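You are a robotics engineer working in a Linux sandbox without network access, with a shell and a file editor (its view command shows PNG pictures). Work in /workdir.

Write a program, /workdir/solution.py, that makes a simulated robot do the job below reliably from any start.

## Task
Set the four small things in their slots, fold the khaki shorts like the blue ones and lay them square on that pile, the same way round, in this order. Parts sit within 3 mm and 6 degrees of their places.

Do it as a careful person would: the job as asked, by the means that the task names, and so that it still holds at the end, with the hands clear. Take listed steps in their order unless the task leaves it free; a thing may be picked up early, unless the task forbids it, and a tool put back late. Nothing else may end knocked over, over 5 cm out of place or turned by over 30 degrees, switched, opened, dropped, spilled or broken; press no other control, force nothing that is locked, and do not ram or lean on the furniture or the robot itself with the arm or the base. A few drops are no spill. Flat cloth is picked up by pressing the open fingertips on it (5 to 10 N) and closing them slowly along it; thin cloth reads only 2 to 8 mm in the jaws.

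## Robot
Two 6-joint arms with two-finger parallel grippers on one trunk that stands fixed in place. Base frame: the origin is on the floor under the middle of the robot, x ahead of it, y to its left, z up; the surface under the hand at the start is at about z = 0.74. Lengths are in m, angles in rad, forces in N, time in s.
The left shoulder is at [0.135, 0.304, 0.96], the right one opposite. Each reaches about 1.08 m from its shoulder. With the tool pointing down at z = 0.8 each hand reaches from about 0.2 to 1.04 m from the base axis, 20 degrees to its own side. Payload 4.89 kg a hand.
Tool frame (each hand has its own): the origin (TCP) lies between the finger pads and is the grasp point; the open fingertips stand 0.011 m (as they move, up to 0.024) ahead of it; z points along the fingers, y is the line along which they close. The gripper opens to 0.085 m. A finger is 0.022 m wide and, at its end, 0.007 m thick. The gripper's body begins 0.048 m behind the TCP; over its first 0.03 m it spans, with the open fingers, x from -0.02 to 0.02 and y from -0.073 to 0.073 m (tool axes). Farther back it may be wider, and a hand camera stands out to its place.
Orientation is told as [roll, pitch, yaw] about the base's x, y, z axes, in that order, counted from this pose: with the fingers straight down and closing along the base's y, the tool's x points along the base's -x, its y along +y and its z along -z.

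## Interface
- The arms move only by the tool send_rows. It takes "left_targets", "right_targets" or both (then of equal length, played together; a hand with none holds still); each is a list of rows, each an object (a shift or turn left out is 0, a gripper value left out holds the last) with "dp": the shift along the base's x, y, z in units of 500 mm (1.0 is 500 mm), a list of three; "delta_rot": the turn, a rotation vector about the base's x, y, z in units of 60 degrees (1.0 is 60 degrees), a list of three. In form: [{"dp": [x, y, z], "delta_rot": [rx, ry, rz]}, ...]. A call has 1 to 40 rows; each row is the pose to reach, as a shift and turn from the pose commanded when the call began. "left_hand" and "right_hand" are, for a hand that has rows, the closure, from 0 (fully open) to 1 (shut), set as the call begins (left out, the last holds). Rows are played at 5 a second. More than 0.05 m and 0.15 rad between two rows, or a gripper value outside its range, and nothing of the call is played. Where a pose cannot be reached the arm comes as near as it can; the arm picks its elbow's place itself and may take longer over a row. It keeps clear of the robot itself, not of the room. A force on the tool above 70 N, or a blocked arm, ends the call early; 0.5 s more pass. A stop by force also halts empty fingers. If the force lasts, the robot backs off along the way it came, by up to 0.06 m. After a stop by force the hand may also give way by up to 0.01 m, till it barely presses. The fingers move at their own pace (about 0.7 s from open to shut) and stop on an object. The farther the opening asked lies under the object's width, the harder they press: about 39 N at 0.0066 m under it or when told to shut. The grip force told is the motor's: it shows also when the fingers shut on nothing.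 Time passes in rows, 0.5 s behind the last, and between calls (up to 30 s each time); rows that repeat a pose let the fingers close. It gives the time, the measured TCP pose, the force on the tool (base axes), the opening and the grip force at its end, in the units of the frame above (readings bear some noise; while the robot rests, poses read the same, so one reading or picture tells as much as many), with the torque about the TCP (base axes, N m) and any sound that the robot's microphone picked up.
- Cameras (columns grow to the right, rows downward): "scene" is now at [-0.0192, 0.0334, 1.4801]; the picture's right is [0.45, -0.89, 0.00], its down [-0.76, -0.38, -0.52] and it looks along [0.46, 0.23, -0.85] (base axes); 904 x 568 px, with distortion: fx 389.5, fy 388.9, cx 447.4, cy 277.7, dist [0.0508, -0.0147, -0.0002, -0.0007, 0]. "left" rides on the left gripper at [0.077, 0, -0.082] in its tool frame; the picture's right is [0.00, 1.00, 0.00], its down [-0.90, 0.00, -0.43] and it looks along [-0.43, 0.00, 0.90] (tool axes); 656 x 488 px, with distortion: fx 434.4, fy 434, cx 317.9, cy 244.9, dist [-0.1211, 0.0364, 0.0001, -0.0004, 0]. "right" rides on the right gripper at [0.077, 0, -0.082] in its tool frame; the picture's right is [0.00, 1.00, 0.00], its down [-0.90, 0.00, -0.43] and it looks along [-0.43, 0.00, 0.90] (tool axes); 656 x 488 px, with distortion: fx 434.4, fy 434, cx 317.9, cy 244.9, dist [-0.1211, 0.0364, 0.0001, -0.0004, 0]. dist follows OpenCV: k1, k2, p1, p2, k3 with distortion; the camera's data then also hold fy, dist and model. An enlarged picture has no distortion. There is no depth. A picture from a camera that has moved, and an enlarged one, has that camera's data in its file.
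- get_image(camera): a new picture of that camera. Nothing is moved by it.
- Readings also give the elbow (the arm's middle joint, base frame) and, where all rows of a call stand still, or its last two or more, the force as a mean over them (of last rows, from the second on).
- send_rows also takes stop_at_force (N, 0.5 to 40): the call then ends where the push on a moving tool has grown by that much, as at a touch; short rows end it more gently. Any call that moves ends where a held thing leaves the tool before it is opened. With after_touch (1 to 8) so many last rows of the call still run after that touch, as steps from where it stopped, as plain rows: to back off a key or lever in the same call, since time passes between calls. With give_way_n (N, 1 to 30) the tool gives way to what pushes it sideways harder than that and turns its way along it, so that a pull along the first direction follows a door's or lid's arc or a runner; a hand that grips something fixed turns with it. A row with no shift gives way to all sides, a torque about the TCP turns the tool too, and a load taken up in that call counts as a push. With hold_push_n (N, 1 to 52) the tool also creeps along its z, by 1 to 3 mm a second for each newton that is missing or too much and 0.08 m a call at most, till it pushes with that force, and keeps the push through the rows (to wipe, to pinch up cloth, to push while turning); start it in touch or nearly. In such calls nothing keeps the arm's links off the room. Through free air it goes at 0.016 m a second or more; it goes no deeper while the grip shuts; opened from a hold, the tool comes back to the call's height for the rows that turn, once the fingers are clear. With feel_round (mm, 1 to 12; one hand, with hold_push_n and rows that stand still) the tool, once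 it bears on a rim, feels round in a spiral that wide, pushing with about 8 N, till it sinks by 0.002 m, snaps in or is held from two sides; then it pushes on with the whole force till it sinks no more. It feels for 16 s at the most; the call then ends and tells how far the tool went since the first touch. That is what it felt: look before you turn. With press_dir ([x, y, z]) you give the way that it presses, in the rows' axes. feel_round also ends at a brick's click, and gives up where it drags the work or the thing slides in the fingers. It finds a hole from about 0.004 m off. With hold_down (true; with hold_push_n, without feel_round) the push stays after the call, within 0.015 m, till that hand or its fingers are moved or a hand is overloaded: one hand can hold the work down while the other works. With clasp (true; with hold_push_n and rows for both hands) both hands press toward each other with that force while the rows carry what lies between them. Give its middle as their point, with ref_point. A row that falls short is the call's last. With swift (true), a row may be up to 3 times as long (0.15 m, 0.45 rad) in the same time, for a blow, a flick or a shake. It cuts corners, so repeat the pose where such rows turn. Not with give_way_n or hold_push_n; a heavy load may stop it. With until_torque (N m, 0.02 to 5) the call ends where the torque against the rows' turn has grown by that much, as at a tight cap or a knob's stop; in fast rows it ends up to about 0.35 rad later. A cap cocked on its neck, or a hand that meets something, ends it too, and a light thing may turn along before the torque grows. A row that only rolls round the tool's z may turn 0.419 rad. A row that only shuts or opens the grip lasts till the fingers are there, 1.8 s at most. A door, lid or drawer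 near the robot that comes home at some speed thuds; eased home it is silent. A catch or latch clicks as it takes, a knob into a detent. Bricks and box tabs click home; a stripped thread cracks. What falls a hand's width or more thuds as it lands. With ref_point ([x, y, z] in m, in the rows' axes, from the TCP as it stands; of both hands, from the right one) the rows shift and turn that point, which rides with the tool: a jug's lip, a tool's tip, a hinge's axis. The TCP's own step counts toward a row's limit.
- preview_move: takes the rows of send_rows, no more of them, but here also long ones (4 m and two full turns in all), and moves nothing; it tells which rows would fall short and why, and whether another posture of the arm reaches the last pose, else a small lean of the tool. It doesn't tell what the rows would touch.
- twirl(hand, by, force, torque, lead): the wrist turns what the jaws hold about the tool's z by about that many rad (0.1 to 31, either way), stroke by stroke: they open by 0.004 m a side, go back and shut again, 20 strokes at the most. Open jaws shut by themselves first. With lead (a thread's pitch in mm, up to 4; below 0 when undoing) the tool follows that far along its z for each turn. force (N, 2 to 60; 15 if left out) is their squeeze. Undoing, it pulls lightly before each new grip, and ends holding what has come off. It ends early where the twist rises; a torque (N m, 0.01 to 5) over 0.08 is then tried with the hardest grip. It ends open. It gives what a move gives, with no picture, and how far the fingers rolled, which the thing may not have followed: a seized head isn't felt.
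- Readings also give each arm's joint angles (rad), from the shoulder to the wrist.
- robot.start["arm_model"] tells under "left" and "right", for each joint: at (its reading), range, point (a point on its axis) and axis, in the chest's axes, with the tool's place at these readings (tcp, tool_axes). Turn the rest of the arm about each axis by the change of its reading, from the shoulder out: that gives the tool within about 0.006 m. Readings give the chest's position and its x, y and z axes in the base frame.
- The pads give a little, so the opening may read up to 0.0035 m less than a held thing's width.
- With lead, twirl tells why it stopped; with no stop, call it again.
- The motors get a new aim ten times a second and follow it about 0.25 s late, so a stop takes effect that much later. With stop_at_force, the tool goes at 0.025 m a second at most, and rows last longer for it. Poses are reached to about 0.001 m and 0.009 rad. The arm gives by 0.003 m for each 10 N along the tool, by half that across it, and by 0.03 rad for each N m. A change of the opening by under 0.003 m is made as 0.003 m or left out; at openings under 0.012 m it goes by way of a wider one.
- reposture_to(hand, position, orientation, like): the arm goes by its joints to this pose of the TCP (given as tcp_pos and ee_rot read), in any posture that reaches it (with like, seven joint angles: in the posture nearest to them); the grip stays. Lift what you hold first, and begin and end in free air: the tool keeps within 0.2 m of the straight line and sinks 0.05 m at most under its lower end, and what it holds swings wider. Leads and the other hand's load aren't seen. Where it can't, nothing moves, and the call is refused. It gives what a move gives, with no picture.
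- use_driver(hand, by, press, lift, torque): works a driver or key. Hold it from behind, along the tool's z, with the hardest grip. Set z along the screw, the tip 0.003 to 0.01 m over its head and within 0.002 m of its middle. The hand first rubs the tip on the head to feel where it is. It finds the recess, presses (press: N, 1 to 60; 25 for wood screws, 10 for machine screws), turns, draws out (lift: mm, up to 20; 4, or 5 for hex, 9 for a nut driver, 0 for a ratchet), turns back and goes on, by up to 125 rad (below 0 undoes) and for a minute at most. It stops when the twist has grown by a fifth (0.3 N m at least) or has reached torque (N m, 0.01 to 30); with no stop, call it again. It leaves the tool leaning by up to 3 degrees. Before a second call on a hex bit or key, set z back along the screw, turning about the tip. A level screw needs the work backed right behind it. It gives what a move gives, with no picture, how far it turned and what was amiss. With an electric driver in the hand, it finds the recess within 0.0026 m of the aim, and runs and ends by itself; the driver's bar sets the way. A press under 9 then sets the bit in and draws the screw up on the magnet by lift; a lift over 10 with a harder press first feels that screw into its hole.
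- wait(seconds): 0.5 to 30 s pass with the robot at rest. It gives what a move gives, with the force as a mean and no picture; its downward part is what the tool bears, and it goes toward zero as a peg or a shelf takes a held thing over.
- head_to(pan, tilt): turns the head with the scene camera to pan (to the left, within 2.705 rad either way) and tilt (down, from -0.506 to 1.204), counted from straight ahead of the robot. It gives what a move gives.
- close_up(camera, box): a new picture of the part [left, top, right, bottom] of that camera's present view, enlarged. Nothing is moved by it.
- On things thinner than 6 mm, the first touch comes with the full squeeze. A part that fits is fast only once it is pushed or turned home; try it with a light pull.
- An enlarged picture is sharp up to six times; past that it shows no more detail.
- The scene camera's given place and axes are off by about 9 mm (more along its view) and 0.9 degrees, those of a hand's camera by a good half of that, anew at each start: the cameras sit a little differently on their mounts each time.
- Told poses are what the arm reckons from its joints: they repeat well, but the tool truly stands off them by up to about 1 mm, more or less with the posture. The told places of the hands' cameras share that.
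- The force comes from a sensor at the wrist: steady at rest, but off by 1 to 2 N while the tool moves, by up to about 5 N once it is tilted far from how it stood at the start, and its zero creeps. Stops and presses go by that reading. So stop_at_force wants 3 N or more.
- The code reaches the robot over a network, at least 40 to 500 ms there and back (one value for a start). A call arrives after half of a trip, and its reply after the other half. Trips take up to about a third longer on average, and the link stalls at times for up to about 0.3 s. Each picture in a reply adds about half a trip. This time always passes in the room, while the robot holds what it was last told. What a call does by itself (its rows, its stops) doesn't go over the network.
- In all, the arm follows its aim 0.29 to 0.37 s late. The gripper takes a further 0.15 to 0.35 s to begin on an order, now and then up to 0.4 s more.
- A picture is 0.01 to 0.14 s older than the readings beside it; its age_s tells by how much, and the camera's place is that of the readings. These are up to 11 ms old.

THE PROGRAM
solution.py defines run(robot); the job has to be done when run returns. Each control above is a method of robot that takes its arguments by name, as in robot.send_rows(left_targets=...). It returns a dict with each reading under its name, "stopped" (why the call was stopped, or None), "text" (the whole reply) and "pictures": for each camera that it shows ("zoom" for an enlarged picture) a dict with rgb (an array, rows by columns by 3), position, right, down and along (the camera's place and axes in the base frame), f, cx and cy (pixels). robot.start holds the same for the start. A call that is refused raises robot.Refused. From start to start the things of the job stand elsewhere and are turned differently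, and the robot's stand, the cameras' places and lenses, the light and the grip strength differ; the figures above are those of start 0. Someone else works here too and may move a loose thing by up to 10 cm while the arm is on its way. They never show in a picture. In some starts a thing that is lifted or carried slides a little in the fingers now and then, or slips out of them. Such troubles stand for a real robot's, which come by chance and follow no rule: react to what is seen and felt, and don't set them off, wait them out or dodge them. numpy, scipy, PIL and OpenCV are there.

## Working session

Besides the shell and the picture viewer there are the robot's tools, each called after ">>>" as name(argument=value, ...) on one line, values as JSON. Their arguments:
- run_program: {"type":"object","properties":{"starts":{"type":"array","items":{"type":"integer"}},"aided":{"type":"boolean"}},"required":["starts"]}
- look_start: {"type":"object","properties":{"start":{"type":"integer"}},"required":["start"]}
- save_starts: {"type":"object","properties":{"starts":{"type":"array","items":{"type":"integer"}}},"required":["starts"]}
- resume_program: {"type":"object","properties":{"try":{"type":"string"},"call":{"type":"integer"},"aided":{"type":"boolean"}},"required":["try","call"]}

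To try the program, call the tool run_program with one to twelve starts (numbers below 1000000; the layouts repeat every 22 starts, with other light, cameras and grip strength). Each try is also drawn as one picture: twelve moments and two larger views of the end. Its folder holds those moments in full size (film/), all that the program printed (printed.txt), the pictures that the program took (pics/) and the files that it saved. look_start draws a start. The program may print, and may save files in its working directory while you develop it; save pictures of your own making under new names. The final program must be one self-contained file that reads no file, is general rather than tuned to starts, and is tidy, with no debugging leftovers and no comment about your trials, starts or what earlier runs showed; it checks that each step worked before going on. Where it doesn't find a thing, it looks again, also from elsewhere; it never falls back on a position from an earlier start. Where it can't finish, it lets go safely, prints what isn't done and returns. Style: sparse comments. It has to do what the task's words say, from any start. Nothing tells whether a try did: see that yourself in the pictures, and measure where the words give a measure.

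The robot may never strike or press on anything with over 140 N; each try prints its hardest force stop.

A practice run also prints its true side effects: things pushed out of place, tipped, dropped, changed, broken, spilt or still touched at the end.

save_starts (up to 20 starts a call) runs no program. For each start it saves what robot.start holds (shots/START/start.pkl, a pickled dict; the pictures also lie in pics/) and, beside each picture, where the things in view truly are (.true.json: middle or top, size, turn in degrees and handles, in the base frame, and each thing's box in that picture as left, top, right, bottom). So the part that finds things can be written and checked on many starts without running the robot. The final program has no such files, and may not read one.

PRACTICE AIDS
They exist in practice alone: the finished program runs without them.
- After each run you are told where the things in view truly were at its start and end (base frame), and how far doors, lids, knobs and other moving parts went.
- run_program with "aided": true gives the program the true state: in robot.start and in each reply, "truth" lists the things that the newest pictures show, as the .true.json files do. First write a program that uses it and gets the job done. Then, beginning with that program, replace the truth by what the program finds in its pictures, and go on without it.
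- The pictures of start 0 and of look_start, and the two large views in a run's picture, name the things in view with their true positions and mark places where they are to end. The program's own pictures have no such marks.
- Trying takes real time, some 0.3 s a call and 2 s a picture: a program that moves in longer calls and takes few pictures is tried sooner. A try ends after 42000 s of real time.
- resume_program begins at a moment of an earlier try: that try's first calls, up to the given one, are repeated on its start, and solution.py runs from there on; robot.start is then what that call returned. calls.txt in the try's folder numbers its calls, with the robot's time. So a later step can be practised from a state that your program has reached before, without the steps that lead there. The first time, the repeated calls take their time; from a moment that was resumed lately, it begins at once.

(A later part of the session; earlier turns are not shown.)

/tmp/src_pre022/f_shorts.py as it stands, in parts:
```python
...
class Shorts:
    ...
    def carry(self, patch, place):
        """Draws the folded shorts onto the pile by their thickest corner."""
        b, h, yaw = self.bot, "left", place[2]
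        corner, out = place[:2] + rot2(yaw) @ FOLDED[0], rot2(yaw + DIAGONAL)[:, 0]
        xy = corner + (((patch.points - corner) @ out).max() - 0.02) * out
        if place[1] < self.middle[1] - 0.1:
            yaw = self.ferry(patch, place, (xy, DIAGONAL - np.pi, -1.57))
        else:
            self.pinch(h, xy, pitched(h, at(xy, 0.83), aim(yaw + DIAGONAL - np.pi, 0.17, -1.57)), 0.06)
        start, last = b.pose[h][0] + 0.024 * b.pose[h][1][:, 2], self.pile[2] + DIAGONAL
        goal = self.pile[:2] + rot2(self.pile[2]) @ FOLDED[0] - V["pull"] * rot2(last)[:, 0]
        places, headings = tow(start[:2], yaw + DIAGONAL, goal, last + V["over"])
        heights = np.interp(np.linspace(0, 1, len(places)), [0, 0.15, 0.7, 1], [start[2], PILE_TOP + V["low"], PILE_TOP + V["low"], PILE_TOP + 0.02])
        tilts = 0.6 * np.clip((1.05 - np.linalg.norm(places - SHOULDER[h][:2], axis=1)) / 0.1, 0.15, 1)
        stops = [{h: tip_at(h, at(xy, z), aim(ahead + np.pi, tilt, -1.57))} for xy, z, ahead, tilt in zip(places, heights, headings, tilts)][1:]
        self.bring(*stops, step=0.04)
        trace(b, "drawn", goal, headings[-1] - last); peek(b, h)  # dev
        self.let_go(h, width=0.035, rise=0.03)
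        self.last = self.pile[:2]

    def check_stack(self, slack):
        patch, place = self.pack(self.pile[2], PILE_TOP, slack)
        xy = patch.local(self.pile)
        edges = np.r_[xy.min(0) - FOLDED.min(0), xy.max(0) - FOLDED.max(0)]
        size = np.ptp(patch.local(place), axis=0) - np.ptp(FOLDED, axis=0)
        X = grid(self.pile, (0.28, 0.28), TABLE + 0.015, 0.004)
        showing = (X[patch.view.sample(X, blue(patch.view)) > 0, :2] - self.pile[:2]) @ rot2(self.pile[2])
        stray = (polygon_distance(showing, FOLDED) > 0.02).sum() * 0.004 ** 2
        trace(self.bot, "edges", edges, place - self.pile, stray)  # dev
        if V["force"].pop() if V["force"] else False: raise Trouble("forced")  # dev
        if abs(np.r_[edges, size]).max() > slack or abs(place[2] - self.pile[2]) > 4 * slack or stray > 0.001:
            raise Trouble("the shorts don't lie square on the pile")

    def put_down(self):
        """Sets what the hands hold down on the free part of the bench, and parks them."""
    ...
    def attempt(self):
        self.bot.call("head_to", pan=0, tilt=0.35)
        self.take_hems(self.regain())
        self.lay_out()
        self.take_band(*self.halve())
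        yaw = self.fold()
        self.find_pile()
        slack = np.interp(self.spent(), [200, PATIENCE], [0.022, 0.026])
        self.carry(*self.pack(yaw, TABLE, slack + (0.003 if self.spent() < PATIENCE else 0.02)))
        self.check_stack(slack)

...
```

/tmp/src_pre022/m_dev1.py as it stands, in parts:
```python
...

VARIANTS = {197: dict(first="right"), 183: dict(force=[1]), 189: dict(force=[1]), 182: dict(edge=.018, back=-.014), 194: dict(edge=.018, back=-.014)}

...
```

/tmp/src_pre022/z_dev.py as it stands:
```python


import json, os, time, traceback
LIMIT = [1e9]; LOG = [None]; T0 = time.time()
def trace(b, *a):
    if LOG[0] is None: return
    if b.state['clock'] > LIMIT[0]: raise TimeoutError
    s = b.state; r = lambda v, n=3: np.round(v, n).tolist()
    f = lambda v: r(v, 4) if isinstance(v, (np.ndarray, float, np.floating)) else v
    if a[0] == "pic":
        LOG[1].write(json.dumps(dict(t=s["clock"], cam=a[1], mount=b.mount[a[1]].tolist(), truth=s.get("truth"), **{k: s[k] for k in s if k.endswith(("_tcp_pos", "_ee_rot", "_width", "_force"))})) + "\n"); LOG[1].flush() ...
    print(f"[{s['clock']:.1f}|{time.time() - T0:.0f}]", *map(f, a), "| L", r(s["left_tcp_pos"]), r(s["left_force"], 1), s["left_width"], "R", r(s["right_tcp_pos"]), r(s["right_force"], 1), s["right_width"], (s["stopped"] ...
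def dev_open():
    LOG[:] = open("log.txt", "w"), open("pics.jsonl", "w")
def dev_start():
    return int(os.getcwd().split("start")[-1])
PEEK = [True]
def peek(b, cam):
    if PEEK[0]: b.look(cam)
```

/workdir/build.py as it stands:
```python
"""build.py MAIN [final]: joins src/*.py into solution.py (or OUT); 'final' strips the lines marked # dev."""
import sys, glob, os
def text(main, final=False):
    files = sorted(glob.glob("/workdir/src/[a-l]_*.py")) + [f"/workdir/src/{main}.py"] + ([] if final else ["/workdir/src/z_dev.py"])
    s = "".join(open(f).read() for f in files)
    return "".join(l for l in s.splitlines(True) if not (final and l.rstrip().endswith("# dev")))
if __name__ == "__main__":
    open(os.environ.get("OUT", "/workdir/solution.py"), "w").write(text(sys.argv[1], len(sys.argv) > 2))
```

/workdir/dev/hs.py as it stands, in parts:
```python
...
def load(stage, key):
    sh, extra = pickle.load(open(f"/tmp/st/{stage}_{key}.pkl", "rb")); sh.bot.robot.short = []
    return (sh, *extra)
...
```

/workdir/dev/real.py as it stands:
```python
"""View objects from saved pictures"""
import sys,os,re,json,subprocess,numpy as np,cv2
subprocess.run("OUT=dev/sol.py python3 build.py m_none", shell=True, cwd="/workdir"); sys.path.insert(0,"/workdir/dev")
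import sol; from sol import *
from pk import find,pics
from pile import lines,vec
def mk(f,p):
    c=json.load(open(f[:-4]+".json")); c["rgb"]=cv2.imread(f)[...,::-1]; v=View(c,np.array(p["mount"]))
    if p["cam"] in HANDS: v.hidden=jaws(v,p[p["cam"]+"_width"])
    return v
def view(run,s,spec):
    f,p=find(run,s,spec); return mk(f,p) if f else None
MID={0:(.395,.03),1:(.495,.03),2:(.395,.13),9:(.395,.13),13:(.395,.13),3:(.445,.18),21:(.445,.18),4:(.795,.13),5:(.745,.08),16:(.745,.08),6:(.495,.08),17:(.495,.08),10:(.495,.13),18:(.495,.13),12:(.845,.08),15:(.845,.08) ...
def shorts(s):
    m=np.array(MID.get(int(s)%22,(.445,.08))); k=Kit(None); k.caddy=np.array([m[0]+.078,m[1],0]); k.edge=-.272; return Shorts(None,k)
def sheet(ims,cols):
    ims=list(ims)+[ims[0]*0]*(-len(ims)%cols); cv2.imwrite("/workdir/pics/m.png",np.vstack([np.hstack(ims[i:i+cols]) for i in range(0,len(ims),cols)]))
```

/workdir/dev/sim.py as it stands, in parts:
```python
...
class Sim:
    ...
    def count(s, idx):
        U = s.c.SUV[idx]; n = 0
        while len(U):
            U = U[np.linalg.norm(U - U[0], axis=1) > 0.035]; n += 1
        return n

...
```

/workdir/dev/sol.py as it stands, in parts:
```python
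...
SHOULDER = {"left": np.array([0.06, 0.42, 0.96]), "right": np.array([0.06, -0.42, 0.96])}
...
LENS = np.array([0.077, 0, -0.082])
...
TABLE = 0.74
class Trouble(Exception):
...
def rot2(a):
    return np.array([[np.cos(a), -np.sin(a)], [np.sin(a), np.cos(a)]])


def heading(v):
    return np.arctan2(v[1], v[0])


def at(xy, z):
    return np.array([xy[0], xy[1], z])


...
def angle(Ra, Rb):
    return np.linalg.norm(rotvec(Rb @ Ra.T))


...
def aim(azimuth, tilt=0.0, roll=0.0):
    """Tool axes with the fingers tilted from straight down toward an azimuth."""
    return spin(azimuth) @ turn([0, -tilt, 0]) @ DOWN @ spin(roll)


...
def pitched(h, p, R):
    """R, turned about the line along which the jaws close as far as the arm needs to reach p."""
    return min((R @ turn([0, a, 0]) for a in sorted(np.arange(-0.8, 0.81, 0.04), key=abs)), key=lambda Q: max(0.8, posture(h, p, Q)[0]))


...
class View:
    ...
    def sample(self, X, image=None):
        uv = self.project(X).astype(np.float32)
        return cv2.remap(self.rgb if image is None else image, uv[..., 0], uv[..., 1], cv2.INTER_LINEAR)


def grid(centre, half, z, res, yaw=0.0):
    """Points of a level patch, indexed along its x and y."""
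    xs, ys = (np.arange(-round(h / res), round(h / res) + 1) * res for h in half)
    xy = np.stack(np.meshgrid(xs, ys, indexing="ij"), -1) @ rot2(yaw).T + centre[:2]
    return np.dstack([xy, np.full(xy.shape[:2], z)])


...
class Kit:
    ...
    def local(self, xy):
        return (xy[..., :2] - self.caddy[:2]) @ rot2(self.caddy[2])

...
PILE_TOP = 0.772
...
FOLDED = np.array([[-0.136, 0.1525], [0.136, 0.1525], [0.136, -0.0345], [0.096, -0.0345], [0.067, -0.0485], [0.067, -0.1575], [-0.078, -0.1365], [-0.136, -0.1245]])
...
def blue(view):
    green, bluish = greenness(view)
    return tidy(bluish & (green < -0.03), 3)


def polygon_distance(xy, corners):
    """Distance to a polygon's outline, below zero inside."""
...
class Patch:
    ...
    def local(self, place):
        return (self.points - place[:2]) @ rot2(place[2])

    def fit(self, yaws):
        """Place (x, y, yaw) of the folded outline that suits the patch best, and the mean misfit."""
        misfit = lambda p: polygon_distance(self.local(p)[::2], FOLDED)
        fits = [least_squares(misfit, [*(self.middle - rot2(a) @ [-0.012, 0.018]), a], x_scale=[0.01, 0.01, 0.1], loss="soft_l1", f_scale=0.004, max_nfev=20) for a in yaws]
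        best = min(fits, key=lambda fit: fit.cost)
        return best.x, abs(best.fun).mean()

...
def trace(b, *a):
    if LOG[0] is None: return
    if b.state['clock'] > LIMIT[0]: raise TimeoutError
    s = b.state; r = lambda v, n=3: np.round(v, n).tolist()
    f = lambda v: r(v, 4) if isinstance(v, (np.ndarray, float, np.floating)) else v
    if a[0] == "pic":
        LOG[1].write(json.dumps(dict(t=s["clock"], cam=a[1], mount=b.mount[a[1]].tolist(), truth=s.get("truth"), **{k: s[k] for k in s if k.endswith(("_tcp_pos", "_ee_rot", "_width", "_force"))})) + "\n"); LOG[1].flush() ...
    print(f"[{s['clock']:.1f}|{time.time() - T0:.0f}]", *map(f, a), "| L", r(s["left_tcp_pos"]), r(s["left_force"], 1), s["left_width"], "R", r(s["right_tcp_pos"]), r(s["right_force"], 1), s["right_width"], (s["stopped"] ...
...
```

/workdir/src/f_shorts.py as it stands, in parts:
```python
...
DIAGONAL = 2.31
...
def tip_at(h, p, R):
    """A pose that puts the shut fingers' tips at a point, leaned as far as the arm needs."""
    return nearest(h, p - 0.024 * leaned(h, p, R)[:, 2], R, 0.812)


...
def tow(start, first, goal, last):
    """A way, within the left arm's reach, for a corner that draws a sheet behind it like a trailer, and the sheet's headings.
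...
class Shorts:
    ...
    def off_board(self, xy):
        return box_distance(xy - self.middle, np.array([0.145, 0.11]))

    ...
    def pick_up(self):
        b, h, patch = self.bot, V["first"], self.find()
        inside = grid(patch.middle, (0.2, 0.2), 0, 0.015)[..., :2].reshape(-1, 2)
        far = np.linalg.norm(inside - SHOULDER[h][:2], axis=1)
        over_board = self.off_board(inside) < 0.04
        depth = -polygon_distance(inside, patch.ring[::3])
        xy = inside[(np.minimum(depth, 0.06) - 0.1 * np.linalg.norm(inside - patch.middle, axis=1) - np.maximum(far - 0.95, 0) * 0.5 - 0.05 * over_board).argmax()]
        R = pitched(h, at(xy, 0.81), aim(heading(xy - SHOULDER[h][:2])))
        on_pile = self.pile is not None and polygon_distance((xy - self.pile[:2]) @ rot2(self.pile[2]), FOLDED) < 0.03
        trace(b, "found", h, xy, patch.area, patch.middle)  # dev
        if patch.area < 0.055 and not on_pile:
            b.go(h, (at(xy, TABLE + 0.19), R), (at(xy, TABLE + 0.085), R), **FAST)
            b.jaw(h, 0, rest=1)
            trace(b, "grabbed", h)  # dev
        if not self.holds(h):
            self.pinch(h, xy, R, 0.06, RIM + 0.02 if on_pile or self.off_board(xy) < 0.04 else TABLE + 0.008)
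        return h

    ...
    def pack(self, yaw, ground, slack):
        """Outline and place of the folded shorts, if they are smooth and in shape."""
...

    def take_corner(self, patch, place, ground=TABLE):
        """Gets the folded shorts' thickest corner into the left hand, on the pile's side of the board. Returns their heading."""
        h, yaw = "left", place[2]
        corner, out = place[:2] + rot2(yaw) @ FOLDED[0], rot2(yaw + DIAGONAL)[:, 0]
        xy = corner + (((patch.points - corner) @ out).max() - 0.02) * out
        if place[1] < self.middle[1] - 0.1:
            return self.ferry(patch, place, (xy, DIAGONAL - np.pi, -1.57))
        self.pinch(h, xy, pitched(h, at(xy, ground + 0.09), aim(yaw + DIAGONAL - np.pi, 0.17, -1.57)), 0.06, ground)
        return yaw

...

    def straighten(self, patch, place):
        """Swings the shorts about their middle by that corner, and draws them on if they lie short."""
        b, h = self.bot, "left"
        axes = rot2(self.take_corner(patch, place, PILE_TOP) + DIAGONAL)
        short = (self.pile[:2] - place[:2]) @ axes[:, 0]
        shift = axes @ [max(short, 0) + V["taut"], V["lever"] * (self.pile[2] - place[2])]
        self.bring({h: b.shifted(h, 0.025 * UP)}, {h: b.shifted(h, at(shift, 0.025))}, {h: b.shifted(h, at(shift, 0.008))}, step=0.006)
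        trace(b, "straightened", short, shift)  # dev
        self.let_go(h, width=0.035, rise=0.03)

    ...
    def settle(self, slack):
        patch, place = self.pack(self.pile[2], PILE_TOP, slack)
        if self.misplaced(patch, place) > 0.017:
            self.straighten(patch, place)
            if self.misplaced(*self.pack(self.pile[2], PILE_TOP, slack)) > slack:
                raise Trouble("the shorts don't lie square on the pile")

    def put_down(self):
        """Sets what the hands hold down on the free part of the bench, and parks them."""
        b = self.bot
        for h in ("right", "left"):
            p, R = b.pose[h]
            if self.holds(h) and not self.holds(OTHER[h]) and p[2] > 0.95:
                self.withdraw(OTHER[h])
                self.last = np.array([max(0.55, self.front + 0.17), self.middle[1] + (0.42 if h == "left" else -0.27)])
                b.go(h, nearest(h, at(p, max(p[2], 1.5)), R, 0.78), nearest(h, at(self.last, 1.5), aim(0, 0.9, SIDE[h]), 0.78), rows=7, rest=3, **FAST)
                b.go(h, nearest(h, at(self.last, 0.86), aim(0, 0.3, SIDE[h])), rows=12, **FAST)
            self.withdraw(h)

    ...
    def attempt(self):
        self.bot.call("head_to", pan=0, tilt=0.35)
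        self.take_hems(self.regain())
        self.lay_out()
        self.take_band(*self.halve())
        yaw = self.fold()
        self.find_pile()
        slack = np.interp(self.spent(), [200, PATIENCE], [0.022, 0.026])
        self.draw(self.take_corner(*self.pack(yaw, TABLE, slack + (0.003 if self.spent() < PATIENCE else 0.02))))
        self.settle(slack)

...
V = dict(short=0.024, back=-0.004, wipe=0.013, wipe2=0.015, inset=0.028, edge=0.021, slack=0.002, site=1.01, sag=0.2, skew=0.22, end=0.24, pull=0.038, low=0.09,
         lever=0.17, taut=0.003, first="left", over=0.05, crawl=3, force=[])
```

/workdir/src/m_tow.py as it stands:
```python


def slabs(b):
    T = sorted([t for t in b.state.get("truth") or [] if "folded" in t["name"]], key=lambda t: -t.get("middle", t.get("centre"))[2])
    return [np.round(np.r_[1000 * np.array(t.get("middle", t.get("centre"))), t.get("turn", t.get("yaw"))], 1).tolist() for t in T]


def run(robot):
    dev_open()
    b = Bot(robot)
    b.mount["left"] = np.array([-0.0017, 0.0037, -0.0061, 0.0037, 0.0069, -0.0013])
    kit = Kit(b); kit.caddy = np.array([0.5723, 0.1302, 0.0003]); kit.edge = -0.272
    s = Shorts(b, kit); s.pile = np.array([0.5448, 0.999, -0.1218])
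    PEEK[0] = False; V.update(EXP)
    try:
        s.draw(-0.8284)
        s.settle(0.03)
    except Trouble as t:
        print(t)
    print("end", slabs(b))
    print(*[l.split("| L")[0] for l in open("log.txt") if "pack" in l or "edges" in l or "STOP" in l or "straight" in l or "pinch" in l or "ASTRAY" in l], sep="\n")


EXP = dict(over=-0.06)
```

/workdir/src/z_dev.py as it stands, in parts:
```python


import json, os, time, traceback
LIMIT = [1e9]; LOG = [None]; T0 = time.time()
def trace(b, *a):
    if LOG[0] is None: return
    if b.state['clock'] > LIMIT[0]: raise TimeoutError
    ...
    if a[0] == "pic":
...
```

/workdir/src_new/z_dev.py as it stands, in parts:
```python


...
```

View /workdir/pics/m.png

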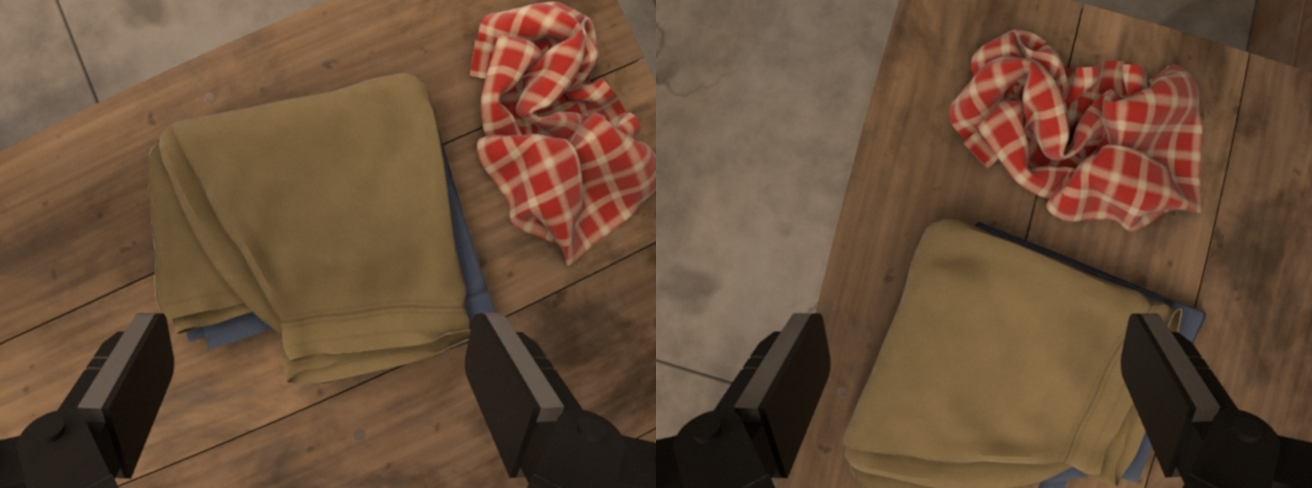

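```bash
cd /workdir; python3 - <<'E'
def sub(path, a, b, n=1):
    s=open(path).read(); assert s.count(a)>=1, (path,a); assert n==0 or s.count(a)==n,(a,s.count(a)); open(path,"w").write(s.replace(a,b))
F="src/f_shorts.py"
s=open(F).read(); i=s.index("    def straighten("); j=s.index("    def put_down(")
s=s[:i]+'''    def check_stack(self, slack):
        patch, place = self.pack(self.pile[2], PILE_TOP, slack)
        xy = patch.local(self.pile)
        over = np.r_[FOLDED.min(0) - xy.min(0), xy.max(0) - FOLDED.max(0)]
        size = np.ptp(patch.local(place), axis=0) - np.ptp(FOLDED, axis=0)
        X = grid(self.pile, (0.28, 0.28), TABLE + 0.015, 0.004)
        showing = (X[patch.view.sample(X, blue(patch.view)) > 0, :2] - self.pile[:2]) @ rot2(self.pile[2])
        stray = (polygon_distance(showing, FOLDED) > 0.02).sum() * 0.004 ** 2
        trace(self.bot, "edges", over, place - self.pile, size, stray)  # dev
        if V["force"].pop() if V["force"] else False: raise Trouble("forced")  # dev
        if abs(np.r_[over, size]).max() > slack or abs(place[2] - self.pile[2]) > 5 * slack or stray > 0.001:
            raise Trouble("the shorts don't lie square on the pile")

'''+s[j:]
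s=s.replace("self.settle(slack)","self.check_stack(slack)").replace("lever=0.17, taut=0.003, ","")
open(F,"w").write(s)
sub(F,"patch, place, ground=TABLE):","patch, place):")
sub(F,"pitched(h, at(xy, ground + 0.09), aim(yaw + DIAGONAL - np.pi, 0.17, -1.57)), 0.06, ground)","pitched(h, at(xy, 0.83), aim(yaw + DIAGONAL - np.pi, 0.17, -1.57)), 0.06)")
sub(F,'''        R = pitched(h, at(xy, 0.81), aim(heading(xy - SHOULDER[h][:2])))
''','''        if patch.area > 0.055:
            # still folded, they are best lifted by the leg that shows
            place, error = patch.fit(np.arange(8) * np.pi / 4)
            leg = place[:2] + rot2(place[2]) @ [0.02, -0.11]
            xy = leg if error < 0.01 and self.off_board(leg) > 0.05 and leg[1] > self.middle[1] - 0.3 else xy
        R = pitched(h, at(xy, 0.81), aim(heading(xy - SHOULDER[h][:2])))
''')
sub("src/m_tow.py","s.settle(0.03)","s.check_stack(0.03)")
s=open("src/m_dev1.py").read(); i=s.index("VARIANTS ="); j=s.index("\n",i)
open("src/m_dev1.py","w").write(s[:i]+'VARIANTS = {197: dict(first="right"), 155: dict(force=[1]), 165: dict(force=[1])}'+s[j:])
E
grep -n "^V = " -A2 src/f_shorts.py
cat dev/s13.py | head -40; (timeout 550 python3 dev/smoke.py m_dev1 1 > /tmp/smoke1.txt 2>&1 &) ; timeout 550 python3 dev/smoke.py m_dev1 4 > /tmp/smoke4.txt 2>&1; tail -25 /tmp/smoke4.txt | cut -c1-130
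```

```text
556:V = dict(short=0.024, back=-0.004, wipe=0.013, wipe2=0.015, inset=0.028, edge=0.021, slack=0.002, site=1.01, sag=0.2, skew=0.22, end=0.24, pull=0.038, low=0.09,
557-         first="left", over=0.05, crawl=3, force=[])
"""from a flat lay on. s13.py "[(layout,par,var)]" """
from hs import *
def f(job):
    layout,k,var=job; tag=f"{layout}_{k}"+"".join(f"_{a}{b}" for a,b in var.items()); logto("flat"+tag)
    sh=fresh(layout,k,layout); s=sh.bot.robot; ims=[]; V0=dict(sol.V); sol.V.update(var); sol.PATIENCE=-1; sol.Patch.front_up=lambda p,*a:(setattr(p,"dip",0),True)[1]; sol.Patch.creased=lambda *a:0; ot=sol.trace
    x = max(sh.front + 0.06, min(0.54, 0.62 - 0.8 * sh.middle[1])); y = np.clip(np.sqrt(max(0, 0.915 ** 2 - (x - 0.055) ** 2)) - 0.236, sh.middle[1] + 0.34, sh.middle[1] + 0.41)
    s.c.flat((x,y),0); s.c.v[:]=0; sh.last=np.array([x+.07,y])
    sh.take_hems=lambda h:None; sh.regain=lambda:None; sh.lay_out=lambda:None
    def tr(b,*a):
        ot(b,*a); P={h:s.H[h].p for h in HANDS}
        if a[0] in ("doubled","pack","landed"):
            s.H["left"].p=np.array([0,2,1.]); ims.append(top(s,f"{tag} "+(txt(score(s))[:24] if a[0] in ("pack",) else ""),size=240,span=.8 if a[0] in("waistband","doubled") else .5)); s.H["left"].p=P["left"]
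        if a[0] in ("over site",): ims.append(side(s,f"{a[0]} {s.t:.0f}",size=240,span=.7,az=np.pi+a[2]))
    sol.trace=tr
    try: sh.attempt(); r="ok"
    except Trouble as e: r=str(e)
    except Exception: r=traceback.format_exc()
    sol.trace=ot; sol.V.update(V0)
    print(tag,r,txt(score(s)),round(s.t),len(s.short),s.short[:3],flush=True)
    return (ims[:5]+[np.zeros((240,240,3),np.uint8)]*5)[:5]
if __name__=="__main__": par(f,eval(sys.argv[1]),5)
Not done: the shorts aren't neatly on the pile (the hems weren't found).
4 256 rms107 max315 y-108 o44,-1097 t0.856 2 [(125.5, 'left', 'wrist', [0.64, 0.01, 1.19], 2.98, 1.0, 0.66), (128.8, 'left', 'wris
[1.9|0] done {'chalk', 'stone', 'tape', 'magnet'} [5.3|0] found left [0.8631, 0.6023] 0.1686 [0.8631, 0.6023] [9.8|1] touch left [
```

```bash
cd /workdir; sleep 45; grep -c Traceback /tmp/smoke1.txt /tmp/smoke4.txt; for f in /tmp/smoke1.txt /tmp/smoke4.txt; do grep -o "TROUBLE[^[]*\|END[^[]*" $f | head; head -2 $f | cut -c1-200; done; cd dev; timeout 500 python3 s13.py "[(3,1,{}),(12,1,{}),(14,1,{}),(4,1,{})]" 2>&1 | cut -c1-250
```

```text
/tmp/smoke1.txt:0
/tmp/smoke4.txt:0
TROUBLE the hems weren't found 
TROUBLE the hems weren't found 
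END the hems weren't found 
Not done: the shorts aren't neatly on the pile (the hems weren't found).
1 221 rms106 max192 y-6 o55,-485 t0.879 0 []
TROUBLE the fold came out untidy 
TROUBLE the hems weren't found 
END the hems weren't found 
Not done: the shorts aren't neatly on the pile (the hems weren't found).
4 256 rms107 max315 y-108 o44,-1097 t0.856 2 [(125.5, 'left', 'wrist', [0.64, 0.01, 1.19], 2.98, 1.0, 0.66), (128.8, 'left', 'wrist', [0.69, -0.07, 1.11], -2.91, 0.99, 0.69)]
12_1 the fold came out untidy rms52 max112 y-2 o-10,-1146 t0.808 66 0 []
3_1 the fold came out untidy rms38 max90 y-2 o11,6 t0.825 88 0 []
14_1 the fold came out untidy rms34 max83 y2 o-15,16 t0.841 119 0 []
4_1 the fold came out untidy rms53 max119 y-5 o-10,-10 t0.843 120 1 [(115.0, 'left', 'RAM', np.float64(-0.008))]
```

```bash
cd /workdir; grep -v "tip \|touch\|pinch" /tmp/smoke/x_start155/log.txt | sed 's/| L.*//' | cut -c1-90 | head -40; grep -n "def logto" -A4 dev/hs.py; grep -n "RAM" dev/sim.py | cut -c1-260
```

```text
[1.9|0] done {'chalk', 'stone', 'tape', 'magnet'} 
[4.7|0] found left [0.538, 0.4757] 0.143 [0.538, 0.4757] 
[17.3|11] hoisted left 
[25.5|21] took right 1.57 
[32.1|29] swapped right 
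[40.2|38] took left 1.57 
[46.8|46] swapped left 
[54.8|55] took right 1.57 
[61.4|64] swapped right 
[69.5|73] took left 1.57 
[76.0|81] swapped left 
[84.1|91] took right 1.57 
[90.7|99] swapped right 
[98.7|109] took left 1.57 
[105.3|118] swapped left 
[105.3|118] TROUBLE the hems weren't found 
[116.0|131] hoisted left 
[124.0|141] took right 1.57 
[130.6|150] swapped right 
[138.7|160] took left 1.57 
[145.3|169] swapped left 
[153.3|179] took right 1.57 
[159.9|187] swapped right 
[168.0|197] took left 1.57 
[174.5|205] swapped left 
[182.6|215] took right 1.57 
[189.2|224] swapped right 
[197.2|234] took left 1.57 
[203.8|243] swapped left 
[203.8|243] TROUBLE the hems weren't found 
[219.1|260] END the hems weren't found 
40:def logto(key):
41-    sol.LOG[:] = open(f"/tmp/st/log_{key}.txt", "w"), open("/dev/null", "w")
189:            if not press and s.gap(s.H[h]) < -0.006: s.short.append((round(s.t, 1), h, "RAM", round(s.gap(s.H[h]), 3)))
```

```bash
cd /workdir; tail -8 /tmp/st/log_flat4_1.txt | cut -c1-170; mv src src_new; cp -r /tmp/src_pre022 src; (timeout 200 python3 dev/smoke.py m_dev1 1 > /tmp/smoke1old.txt 2>&1 &); sleep 5; rm -r src; mv src_new src; sleep 150; grep -v "tip \|touch\|pinch" /tmp/smoke/x_start155/log.txt | sed 's/| L.*//' | cut -c1-90 | head -20
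```

```text
[74.1|138] touch right | L [0.688, 0.095, 1.0] [0.0, 0.0, 0.0] 0.085 R [0.683, -0.236, 0.765] [0, 0, 4] 0.06 stopped in row 1 (right hand): the force on the tool changed 
[75.5|140] pinch right | L [0.688, 0.095, 1.0] [0.0, 0.0, 0.0] 0.085 R [0.682, -0.236, 0.77] [0, 0, 8] 0.009 
[79.9|146] touch left | L [0.685, -0.022, 0.768] [0, 0, 4] 0.06 R [0.682, -0.236, 0.78] [0.0, 0.0, 0.0] 0.009 stopped in row 1 (left hand): the force on the tool changed 
[81.2|149] pinch left | L [0.684, -0.022, 0.773] [0, 0, 8] 0.009 R [0.682, -0.236, 0.78] [0.0, 0.0, 0.0] 0.009 
[87.9|159] pack up 0.233 | L [0.824, -0.022, 1.1] [0.0, 0.0, 0.0] 0.009 R [0.824, -0.257, 1.1] [0.0, 0.0, 0.0] 0.009 
[95.9|171] landed -0.85 | L [0.805, 0.604, 0.795] [0.0, 0.0, 0.0] 0.009 R [0.63, 0.45, 0.795] [0.0, 0.0, 0.0] 0.009 
[115.1|202] drawn [0.8477, 1.1308] 0.0148 | L [0.832, 1.117, 0.805] [0.0, 0.0, 0.0] 0.009 R [0.42, -0.6, 1.13] [0.0, 0.0, 0.0] 0.085 
[119.9|206] pack [0.9297, 0.9777, -0.0406] 0.0123 [0.0378, 0.018] 0.0297 -0.0556 0 True | L [0.861, 0.916, 1.081] [0.0, 0.0, 0.0] 0.085 R [0.42, -0.6, 1.13] [0.0, 0.0, 0.
[1.9|0] done {'stone', 'magnet', 'chalk', 'tape'} 
[4.7|0] found left [0.538, 0.4757] 0.143 [0.538, 0.4757] 
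[17.3|11] hoisted left 
[25.5|20] took right 1.57 
[32.1|28] swapped right 
[40.2|37] took left 1.57 
[46.8|45] swapped left 
[54.8|54] took right 1.57 
[61.4|63] swapped right 
[69.5|72] took left 1.57 
[76.0|81] swapped left 
[84.1|91] took right 1.57 
[90.7|100] swapped right 
[98.7|109] took left 1.57 
[105.3|119] swapped left 
[105.3|119] TROUBLE the hems weren't found 
[116.0|131] hoisted left 
[124.0|141] took right 1.57 
[130.6|150] swapped right 
```

```bash
cd /workdir/dev; grep -n "def gap" -A12 sim.py | cut -c1-240; python3 - <<'E'
from real import *
import pickle
R=pickle.load(open("/tmp/towcases.pkl","rb"))
for r in R:
    if not r["ferry"]: continue
    last=r["pile"][2]+DIAGONAL; pl,hd=tow(r["start"],r["yaw"]+DIAGONAL,r["goal"],last+.05)
    z=np.interp(np.linspace(0,1,25),[0,.15,.7,1],[.78,.862,.862,.792]); t=0.6*np.clip((1.05-np.linalg.norm(pl-SHOULDER["left"][:2],axis=1))/.1,.15,1)
    P=[tip_at("left",at(a,b),aim(c+np.pi,d,-1.57)) for a,b,c,d in zip(pl,z,hd,t)]
    miss=[np.linalg.norm(p+.024*Q[:,2]-at(a,b)) for (p,Q),a,b in zip(P,pl,z)]; p,Q=P[-1]
    print(r["s"],"miss max %.3f end %.3f"%(max(miss),miss[-1]),"lean max %.2f end %.2f"%(max(np.arccos(-Q[2,2]) for _,Q in P),np.arccos(-Q[2,2])),"x",Q[:,0].round(2),"y",Q[:,1].round(2),"cam z %.3f"%(p+Q@LENS)[2],"wrist z %.3f"%(p-.242*Q[:,2])[2], "maxstep %.2f"%max(angle(a[1],b[1]) for a,b in zip(P,P[1:])))
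E
```

```text
56:    def gap(s, H):
57-        T = H.tips(); g = T[:, 2] - s.floor(T)
58-        if g.min() < 0.03:
59-            X = s.c.samples()
60-            for k in (0, 1):
61-                m = T[4 * k:4 * k + 4].mean(0); near = np.flatnonzero((np.linalg.norm(X[:, :2] - m[:2], axis=1) < 0.007) & (X[:, 2] < m[2] + 0.012))
62-                g[4 * k:4 * k + 4] -= 0.0028 * s.count(near)
63-        return g.min()
64-
65-    def count(s, idx):
66-        U = s.c.SUV[idx]; n = 0
67-        while len(U):
68-            U = U[np.linalg.norm(U - U[0], axis=1) > 0.035]; n += 1
180 miss max 0.008 end 0.006 lean max 0.90 end 0.77 x [-0.69 -0.28 -0.67] y [-0.53  0.83  0.19] cam z 0.812 wrist z 0.978 maxstep 0.20
181 miss max 0.002 end 0.000 lean max 0.60 end 0.55 x [-0.72 -0.63 -0.3 ] y [-0.49  0.76 -0.43] cam z 0.860 wrist z 1.019 maxstep 0.23
188 miss max 0.008 end 0.004 lean max 0.88 end 0.62 x [-0.71 -0.41 -0.58] y [-0.54  0.84  0.08] cam z 0.831 wrist z 1.006 maxstep 0.24
191 miss max 0.006 end 0.006 lean max 0.75 end 0.69 x [-0.75 -0.26 -0.61] y [-0.45  0.87  0.19] cam z 0.823 wrist z 0.993 maxstep 0.19
192 miss max 0.001 end 0.000 lean max 0.60 end 0.54 x [-0.79 -0.56 -0.25] y [-0.42  0.79 -0.45] cam z 0.864 wrist z 1.021 maxstep 0.17
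180 miss max 0.008 end 0.007 lean max 0.90 end 0.73 x [-0.7  -0.3  -0.64] y [-0.52  0.84  0.18] cam z 0.816 wrist z 0.985 maxstep 0.24
181 miss max 0.002 end 0.000 lean max 0.60 end 0.55 x [-0.72 -0.63 -0.3 ] y [-0.48  0.76 -0.43] cam z 0.860 wrist z 1.019 maxstep 0.19
190 miss max 0.002 end 0.001 lean max 0.60 end 0.43 x [-0.77 -0.59 -0.26] y [-0.5   0.8  -0.33] cam z 0.868 wrist z 1.033 maxstep 0.12
```

```bash
cd /workdir; python3 build.py m_dev1; python3 -m pyflakes solution.py 2>&1 | head; grep -n "^VARIANTS" solution.py
```

```text
python3.13: No module named pyflakes
1471:VARIANTS = {197: dict(first="right"), 155: dict(force=[1]), 165: dict(force=[1])}
```

>>> run_program(starts=[154,155,156,157,180,182,164,165,190,169,174,197], aided=true)

```text
start 154: the program ran to its end; ended at 382 s after 218 calls; force stops 0; side effects: none; picture: runs/027_start154/film.png
truly, at the start (base frame, m): sorting magnet middle [0.279, -0.094, 0.757], turned -13.0 degrees; yellow chalk middle [0.361, 0.138, 0.761], turned 65.0 degrees; insulating tape middle [0.283, -0.015, 0.761], turned -90.0 degrees; rubbing stone middle [0.353, -0.047, 0.762], turned 94.0 degrees; khaki work shorts middle [0.359, 0.504, 0.775], its own corners (two of the hem, then the upper outer ends) [[0.407, 0.49, 0.741], [0.4, 0.611, 0.741], [0.291, 0.62, 0.744], [0.267, 0.472, 0.743]], the middle of its top edge [0.338, 0.576, 0.741], 17% lying open; slotted caddy middle [0.473, 0.03, 0.759], turned -90.0 degrees; small board middle [0.395, 0.03, 0.746], turned -90.0 degrees
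truly, at the end (base frame, m): sorting magnet middle [0.441, 0.086, 0.77], turned 90.0 degrees; yellow chalk middle [0.44, -0.014, 0.769], turned -90.0 degrees; insulating tape middle [0.498, 0.079, 0.769], turned -66.0 degrees; rubbing stone middle [0.498, -0.014, 0.77], turned 90.0 degrees; khaki work shorts middle [0.426, 0.906, 0.782], its own corners (two of the hem, then the upper outer ends) [[0.496, 0.739, 0.779], [0.514, 0.76, 0.779], [0.582, 0.859, 0.772], [0.565, 0.869, 0.793]], the middle of its top edge [0.551, 1.045, 0.795], 30% lying open

start 155: the program ran to its end; ended at 576 s after 369 calls; force stops 0; side effects: none; picture: runs/027_start155/film.png
truly, at the start (base frame, m): sorting magnet middle [0.459, -0.03, 0.762], turned -78.0 degrees; yellow chalk middle [0.512, 0.16, 0.749], turned -175.0 degrees; insulating tape middle [0.387, -0.066, 0.761], turned 30.0 degrees; rubbing stone middle [0.396, 0.067, 0.762], turned 42.0 degrees; khaki work shorts middle [0.459, 0.504, 0.775], its own corners (two of the hem, then the upper outer ends) [[0.507, 0.49, 0.741], [0.5, 0.611, 0.741], [0.391, 0.62, 0.744], [0.367, 0.472, 0.743]], the middle of its top edge [0.438, 0.576, 0.741], 17% lying open; slotted caddy middle [0.573, 0.03, 0.759], turned -90.0 degrees; small board middle [0.495, 0.03, 0.746], turned -90.0 degrees
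truly, at the end (base frame, m): sorting magnet middle [0.541, 0.085, 0.77], turned -90.0 degrees; yellow chalk middle [0.542, -0.014, 0.769], turned -90.0 degrees; insulating tape middle [0.598, 0.08, 0.769], turned 55.0 degrees; rubbing stone middle [0.598, -0.014, 0.77], turned 90.0 degrees; khaki work shorts middle [0.571, 0.902, 0.782], its own corners (two of the hem, then the upper outer ends) [[0.633, 0.726, 0.782], [0.633, 0.749, 0.79], [0.732, 0.858, 0.774], [0.712, 0.853, 0.794]], the middle of its top edge [0.704, 1.017, 0.807], 31% lying open

start 156: the program ran to its end; ended at 590 s after 436 calls; force stops 0; side effects: shorts is still touched; picture: runs/027_start156/film.png
truly, at the start (base frame, m): sorting magnet middle [0.358, 0.008, 0.758], turned 102.0 degrees; yellow chalk middle [0.337, 0.255, 0.757], turned 130.0 degrees; insulating tape middle [0.25, 0.029, 0.759], turned 82.0 degrees; rubbing stone middle [0.291, 0.135, 0.762], turned -146.0 degrees; khaki work shorts middle [0.359, 0.604, 0.775], its own corners (two of the hem, then the upper outer ends) [[0.407, 0.59, 0.741], [0.4, 0.711, 0.741], [0.291, 0.72, 0.744], [0.267, 0.572, 0.743]], the middle of its top edge [0.338, 0.676, 0.741], 17% lying open; slotted caddy middle [0.473, 0.13, 0.759], turned -90.0 degrees; small board middle [0.395, 0.13, 0.746], turned -90.0 degrees
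truly, at the end (base frame, m): insulating tape middle [0.498, 0.18, 0.769], turned -158.0 degrees; rubbing stone middle [0.498, 0.085, 0.77], turned 90.0 degrees; khaki work shorts middle [0.611, 0.038, 1.409], its own corners (two of the hem, then the upper outer ends) [[0.617, 0.035, 1.132], [0.582, 0.042, 1.138], [0.568, -0.031, 1.615], [0.514, -0.022, 1.581]], the middle of its top edge [0.661, -0.01, 1.637], 11% lying open; slotted caddy middle [0.473, 0.13, 0.759], turned -90.0 degrees; small board middle [0.395, 0.13, 0.746], turned -90.0 degrees
cap

start 157: the program ran to its end; ended at 476 s after 295 calls; force stops 0; side effects: none; picture: runs/027_start157/film.png
truly, at the start (base frame, m): sorting magnet middle [0.41, 0.152, 0.762], turned 125.0 degrees; yellow chalk middle [0.422, 0.277, 0.761], turned 52.0 degrees; insulating tape middle [0.325, 0.076, 0.761], turned -66.0 degrees; rubbing stone middle [0.322, 0.254, 0.762], turned 99.0 degrees; khaki work shorts middle [0.409, 0.654, 0.775], its own corners (two of the hem, then the upper outer ends) [[0.457, 0.64, 0.741], [0.45, 0.761, 0.741], [0.341, 0.77, 0.744], [0.317, 0.622, 0.743]], the middle of its top edge [0.388, 0.726, 0.741], 17% lying open; slotted caddy middle [0.523, 0.18, 0.759], turned -90.0 degrees; small board middle [0.445, 0.18, 0.746], turned -90.0 degrees
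truly, at the end (base frame, m): sorting magnet middle [0.491, 0.235, 0.77], turned 90.0 degrees; yellow chalk middle [0.491, 0.134, 0.769], turned -90.0 degrees; insulating tape middle [0.548, 0.23, 0.769], turned -31.0 degrees; rubbing stone middle [0.547, 0.134, 0.77], turned 90.0 degrees

start 180: the program ran to its end; ended at 666 s after 380 calls; force stops 0; side effects: shorts is still touched; picture: runs/027_start180/film.png
truly, at the start (base frame, m): sorting magnet middle [0.652, 0.243, 0.758], turned -126.0 degrees; yellow chalk middle [0.624, 0.159, 0.749], turned 99.0 degrees; insulating tape middle [0.683, 0.085, 0.761], turned -90.0 degrees; rubbing stone middle [0.753, 0.25, 0.759], turned 154.0 degrees; khaki work shorts middle [0.789, -0.128, 0.775], its own corners (two of the hem, then the upper outer ends) [[0.78, -0.177, 0.741], [0.901, -0.158, 0.741], [0.899, -0.049, 0.744], [0.749, -0.039, 0.743]], the middle of its top edge [0.859, -0.1, 0.741], 18% lying open; small board middle [0.795, 0.13, 0.746], turned -90.0 degrees; slotted caddy middle [0.873, 0.13, 0.759], turned -90.0 degrees
truly, at the end (base frame, m): sorting magnet middle [0.84, 0.186, 0.77], turned 90.0 degrees; yellow chalk middle [0.841, 0.085, 0.769], turned 90.0 degrees; insulating tape middle [0.898, 0.181, 0.769], turned -65.0 degrees; rubbing stone middle [0.898, 0.085, 0.77], turned 90.0 degrees; khaki work shorts middle [0.697, -0.021, 1.369], its own corners (two of the hem, then the upper outer ends) [[0.781, -0.019, 1.111], [0.705, 0.078, 1.483], [0.702, -0.1, 1.352], [0.667, -0.035, 1.159]], the middle of its top edge [0.669, -0.002, 1.209], 12% lying open; slotted caddy middle [0.873, 0.13, 0.759], turned -90.0 degrees; small board middle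 [0.795, 0.13, 0.746], turned -90.0 degrees
cap

start 182: the program ran to its end; ended at 457 s after 329 calls; force stops 0; side effects: none; picture: runs/027_start182/film.png
truly, at the start (base frame, m): sorting magnet middle [0.404, 0.103, 0.762], turned -172.0 degrees; yellow chalk middle [0.443, 0.2, 0.758], turned 84.0 degrees; insulating tape middle [0.397, -0.02, 0.761], turned -170.0 degrees; rubbing stone middle [0.373, 0.161, 0.762], turned 154.0 degrees; khaki work shorts middle [0.461, 0.596, 0.775], its own corners (two of the hem, then the upper outer ends) [[0.413, 0.61, 0.741], [0.42, 0.489, 0.741], [0.529, 0.48, 0.744], [0.553, 0.628, 0.743]], the middle of its top edge [0.482, 0.524, 0.741], 17% lying open; small board middle [0.495, 0.08, 0.746], turned -90.0 degrees; slotted caddy middle [0.573, 0.08, 0.759], turned -90.0 degrees
truly, at the end (base frame, m): sorting magnet middle [0.541, 0.136, 0.77], turned -90.0 degrees; yellow chalk middle [0.542, 0.035, 0.769], turned -90.0 degrees; insulating tape middle [0.599, 0.13, 0.769], turned -158.0 degrees; rubbing stone middle [0.597, 0.035, 0.77], turned 90.0 degrees; khaki work shorts middle [0.559, 0.968, 0.782], its own corners (two of the hem, then the upper outer ends) [[0.602, 0.788, 0.779], [0.632, 0.792, 0.793], [0.708, 0.921, 0.778], [0.69, 0.938, 0.794]], the middle of its top edge [0.703, 1.111, 0.782], 31% lying open

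start 164: the program ran to its end; ended at 360 s after 220 calls; force stops 0; side effects: none; picture: runs/027_start164/film.png
truly, at the start (base frame, m): sorting magnet middle [0.467, 0.021, 0.762], turned -177.0 degrees; yellow chalk middle [0.459, 0.18, 0.761], turned -98.0 degrees; insulating tape middle [0.427, 0.093, 0.761], turned -18.0 degrees; rubbing stone middle [0.364, 0.267, 0.752], turned -180.0 degrees; khaki work shorts middle [0.459, 0.604, 0.775], its own corners (two of the hem, then the upper outer ends) [[0.507, 0.59, 0.741], [0.5, 0.711, 0.741], [0.391, 0.72, 0.744], [0.367, 0.572, 0.743]], the middle of its top edge [0.438, 0.676, 0.741], 17% lying open; slotted caddy middle [0.573, 0.13, 0.759], turned -90.0 degrees; small board middle [0.495, 0.13, 0.746], turned -90.0 degrees
truly, at the end (base frame, m): sorting magnet middle [0.541, 0.185, 0.77], turned -90.0 degrees; yellow chalk middle [0.541, 0.085, 0.769], turned -90.0 degrees; insulating tape middle [0.598, 0.181, 0.769], turned 7.0 degrees; rubbing stone middle [0.598, 0.085, 0.77], turned 90.0 degrees

start 165: the program ran to its end; ended at 561 s after 366 calls; force stops 0; side effects: shorts is still touched; picture: runs/027_start165/film.png
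truly, at the start (base frame, m): sorting magnet middle [0.341, -0.044, 0.757], turned 94.0 degrees; yellow chalk middle [0.409, 0.13, 0.761], turned -98.0 degrees; insulating tape middle [0.315, 0.182, 0.761], turned -7.0 degrees; rubbing stone middle [0.314, 0.11, 0.762], turned 6.0 degrees; khaki work shorts middle [0.411, 0.596, 0.775], its own corners (two of the hem, then the upper outer ends) [[0.363, 0.61, 0.741], [0.37, 0.489, 0.741], [0.479, 0.48, 0.744], [0.503, 0.628, 0.743]], the middle of its top edge [0.432, 0.524, 0.741], 17% lying open; small board middle [0.445, 0.08, 0.746], turned -90.0 degrees; slotted caddy middle [0.523, 0.08, 0.759], turned -90.0 degrees
truly, at the end (base frame, m): sorting magnet middle [0.491, 0.136, 0.77], turned 90.0 degrees; insulating tape middle [0.549, 0.13, 0.769], turned -2.0 degrees; rubbing stone middle [0.548, 0.035, 0.77], turned -90.0 degrees; khaki work shorts middle [0.741, 0.416, 0.751], its own corners (two of the hem, then the upper outer ends) [[0.95, 0.179, 0.776], [0.689, 0.61, 0.752], [0.575, 0.326, 0.772], [0.571, 0.33, 0.763]], the middle of its top edge [0.55, 0.501, 0.741], 44% lying open; slotted caddy middle [0.523, 0.08, 0.759], turned -90.0 degrees; small board middle [0.445, 0.08, 0.746], turned -90.0 degrees
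cap

start 190: the program ran to its end; ended at 563 s after 359 calls; force stops 0; side effects: none; picture: runs/027_start190/film.png
truly, at the start (base frame, m): sorting magnet middle [0.447, 0.353, 0.757], turned -14.0 degrees; yellow chalk middle [0.393, 0.252, 0.761], turned 15.0 degrees; insulating tape middle [0.444, 0.134, 0.761], turned -164.0 degrees; rubbing stone middle [0.361, 0.353, 0.759], turned -137.0 degrees; khaki work shorts middle [0.459, 0.704, 0.775], its own corners (two of the hem, then the upper outer ends) [[0.507, 0.69, 0.741], [0.5, 0.811, 0.741], [0.391, 0.82, 0.744], [0.367, 0.672, 0.743]], the middle of its top edge [0.438, 0.776, 0.741], 17% lying open; slotted caddy middle [0.573, 0.23, 0.759], turned -90.0 degrees; small board middle [0.495, 0.23, 0.746], turned -90.0 degrees
truly, at the end (base frame, m): sorting magnet middle [0.541, 0.284, 0.77], turned -90.0 degrees; yellow chalk middle [0.541, 0.184, 0.769], turned -90.0 degrees; insulating tape middle [0.598, 0.28, 0.769], turned -143.0 degrees; rubbing stone middle [0.598, 0.184, 0.77], turned 90.0 degrees

start 169: the program ran to its end; ended at 576 s after 323 calls; force stops 0; side effects: shorts is still touched; picture: runs/027_start169/film.png
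truly, at the start (base frame, m): sorting magnet middle [0.755, 0.127, 0.762], turned -84.0 degrees; yellow chalk middle [0.809, 0.13, 0.761], turned -98.0 degrees; insulating tape middle [0.709, 0.031, 0.761], turned -36.0 degrees; rubbing stone middle [0.667, 0.145, 0.752], turned -85.0 degrees; khaki work shorts middle [0.798, -0.177, 0.775], its own corners (two of the hem, then the upper outer ends) [[0.783, -0.225, 0.741], [0.905, -0.221, 0.741], [0.917, -0.113, 0.744], [0.77, -0.084, 0.743]], the middle of its top edge [0.871, -0.158, 0.741], 17% lying open; small board middle [0.845, 0.08, 0.746], turned -90.0 degrees; slotted caddy middle [0.923, 0.08, 0.759], turned -90.0 degrees
truly, at the end (base frame, m): sorting magnet middle [0.891, 0.136, 0.77], turned -90.0 degrees; yellow chalk middle [0.891, 0.036, 0.769], turned -91.0 degrees; insulating tape middle [0.948, 0.131, 0.769], turned -28.0 degrees; khaki work shorts middle [0.692, 0.012, 1.291], its own corners (two of the hem, then the upper outer ends) [[0.74, -0.021, 1.615], [0.621, 0.058, 1.02], [0.692, -0.039, 1.044], [0.702, 0.132, 1.254]], the middle of its top edge [0.754, 0.045, 1.17], 12% lying open
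cap

start 174: the program ran to its end; ended at 368 s after 230 calls; force stops 0; side effects: none; picture: runs/027_start174/film.png
truly, at the start (base frame, m): sorting magnet middle [0.346, -0.059, 0.756], turned 15.0 degrees; yellow chalk middle [0.4, 0.179, 0.761], turned -121.0 degrees; insulating tape middle [0.385, 0.043, 0.761], turned -73.0 degrees; rubbing stone middle [0.309, 0.13, 0.762], turned -84.0 degrees; khaki work shorts middle [0.411, 0.596, 0.775], its own corners (two of the hem, then the upper outer ends) [[0.363, 0.61, 0.741], [0.37, 0.489, 0.741], [0.479, 0.48, 0.744], [0.503, 0.628, 0.743]], the middle of its top edge [0.432, 0.524, 0.741], 17% lying open; small board middle [0.445, 0.08, 0.746], turned -90.0 degrees; slotted caddy middle [0.523, 0.08, 0.759], turned -90.0 degrees; folded work shorts middle [0.452, 0.939, 0.764], turned -84.0 degrees; folded work shorts middle [0.445, 0.941, 0.748], turned -86.0 degrees
truly, at the end (base frame, m): sorting magnet middle [0.491, 0.134, 0.77], turned 90.0 degrees; yellow chalk middle [0.49, 0.034, 0.769], turned 90.0 degrees; insulating tape middle [0.548, 0.129, 0.769], turned -71.0 degrees; rubbing stone middle [0.547, 0.035, 0.77], turned -90.0 degrees

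start 197: the program ran to its end; ended at 567 s after 374 calls; force stops 0; side effects: none; picture: runs/027_start197/film.png
truly, at the start (base frame, m): sorting magnet middle [0.42, 0.18, 0.762], turned -127.0 degrees; yellow chalk middle [0.407, 0.301, 0.758], turned -43.0 degrees; insulating tape middle [0.368, 0.102, 0.761], turned -10.0 degrees; rubbing stone middle [0.324, 0.303, 0.758], turned -157.0 degrees; khaki work shorts middle [0.396, -0.078, 0.775], its own corners (two of the hem, then the upper outer ends) [[0.385, -0.127, 0.741], [0.506, -0.114, 0.741], [0.51, -0.005, 0.744], [0.361, 0.013, 0.743]], the middle of its top edge [0.468, -0.053, 0.741], 18% lying open; slotted caddy middle [0.523, 0.18, 0.759], turned -90.0 degrees; small board middle [0.445, 0.18, 0.746], turned -90.0 degrees
truly, at the end (base frame, m): khaki work shorts middle [0.496, 1.039, 0.782], its own corners (two of the hem, then the upper outer ends) [[0.576, 0.88, 0.775], [0.568, 0.868, 0.791], [0.663, 1.012, 0.772], [0.637, 1.017, 0.795]], the middle of its top edge [0.624, 1.188, 0.803], 32% lying open
cap
```

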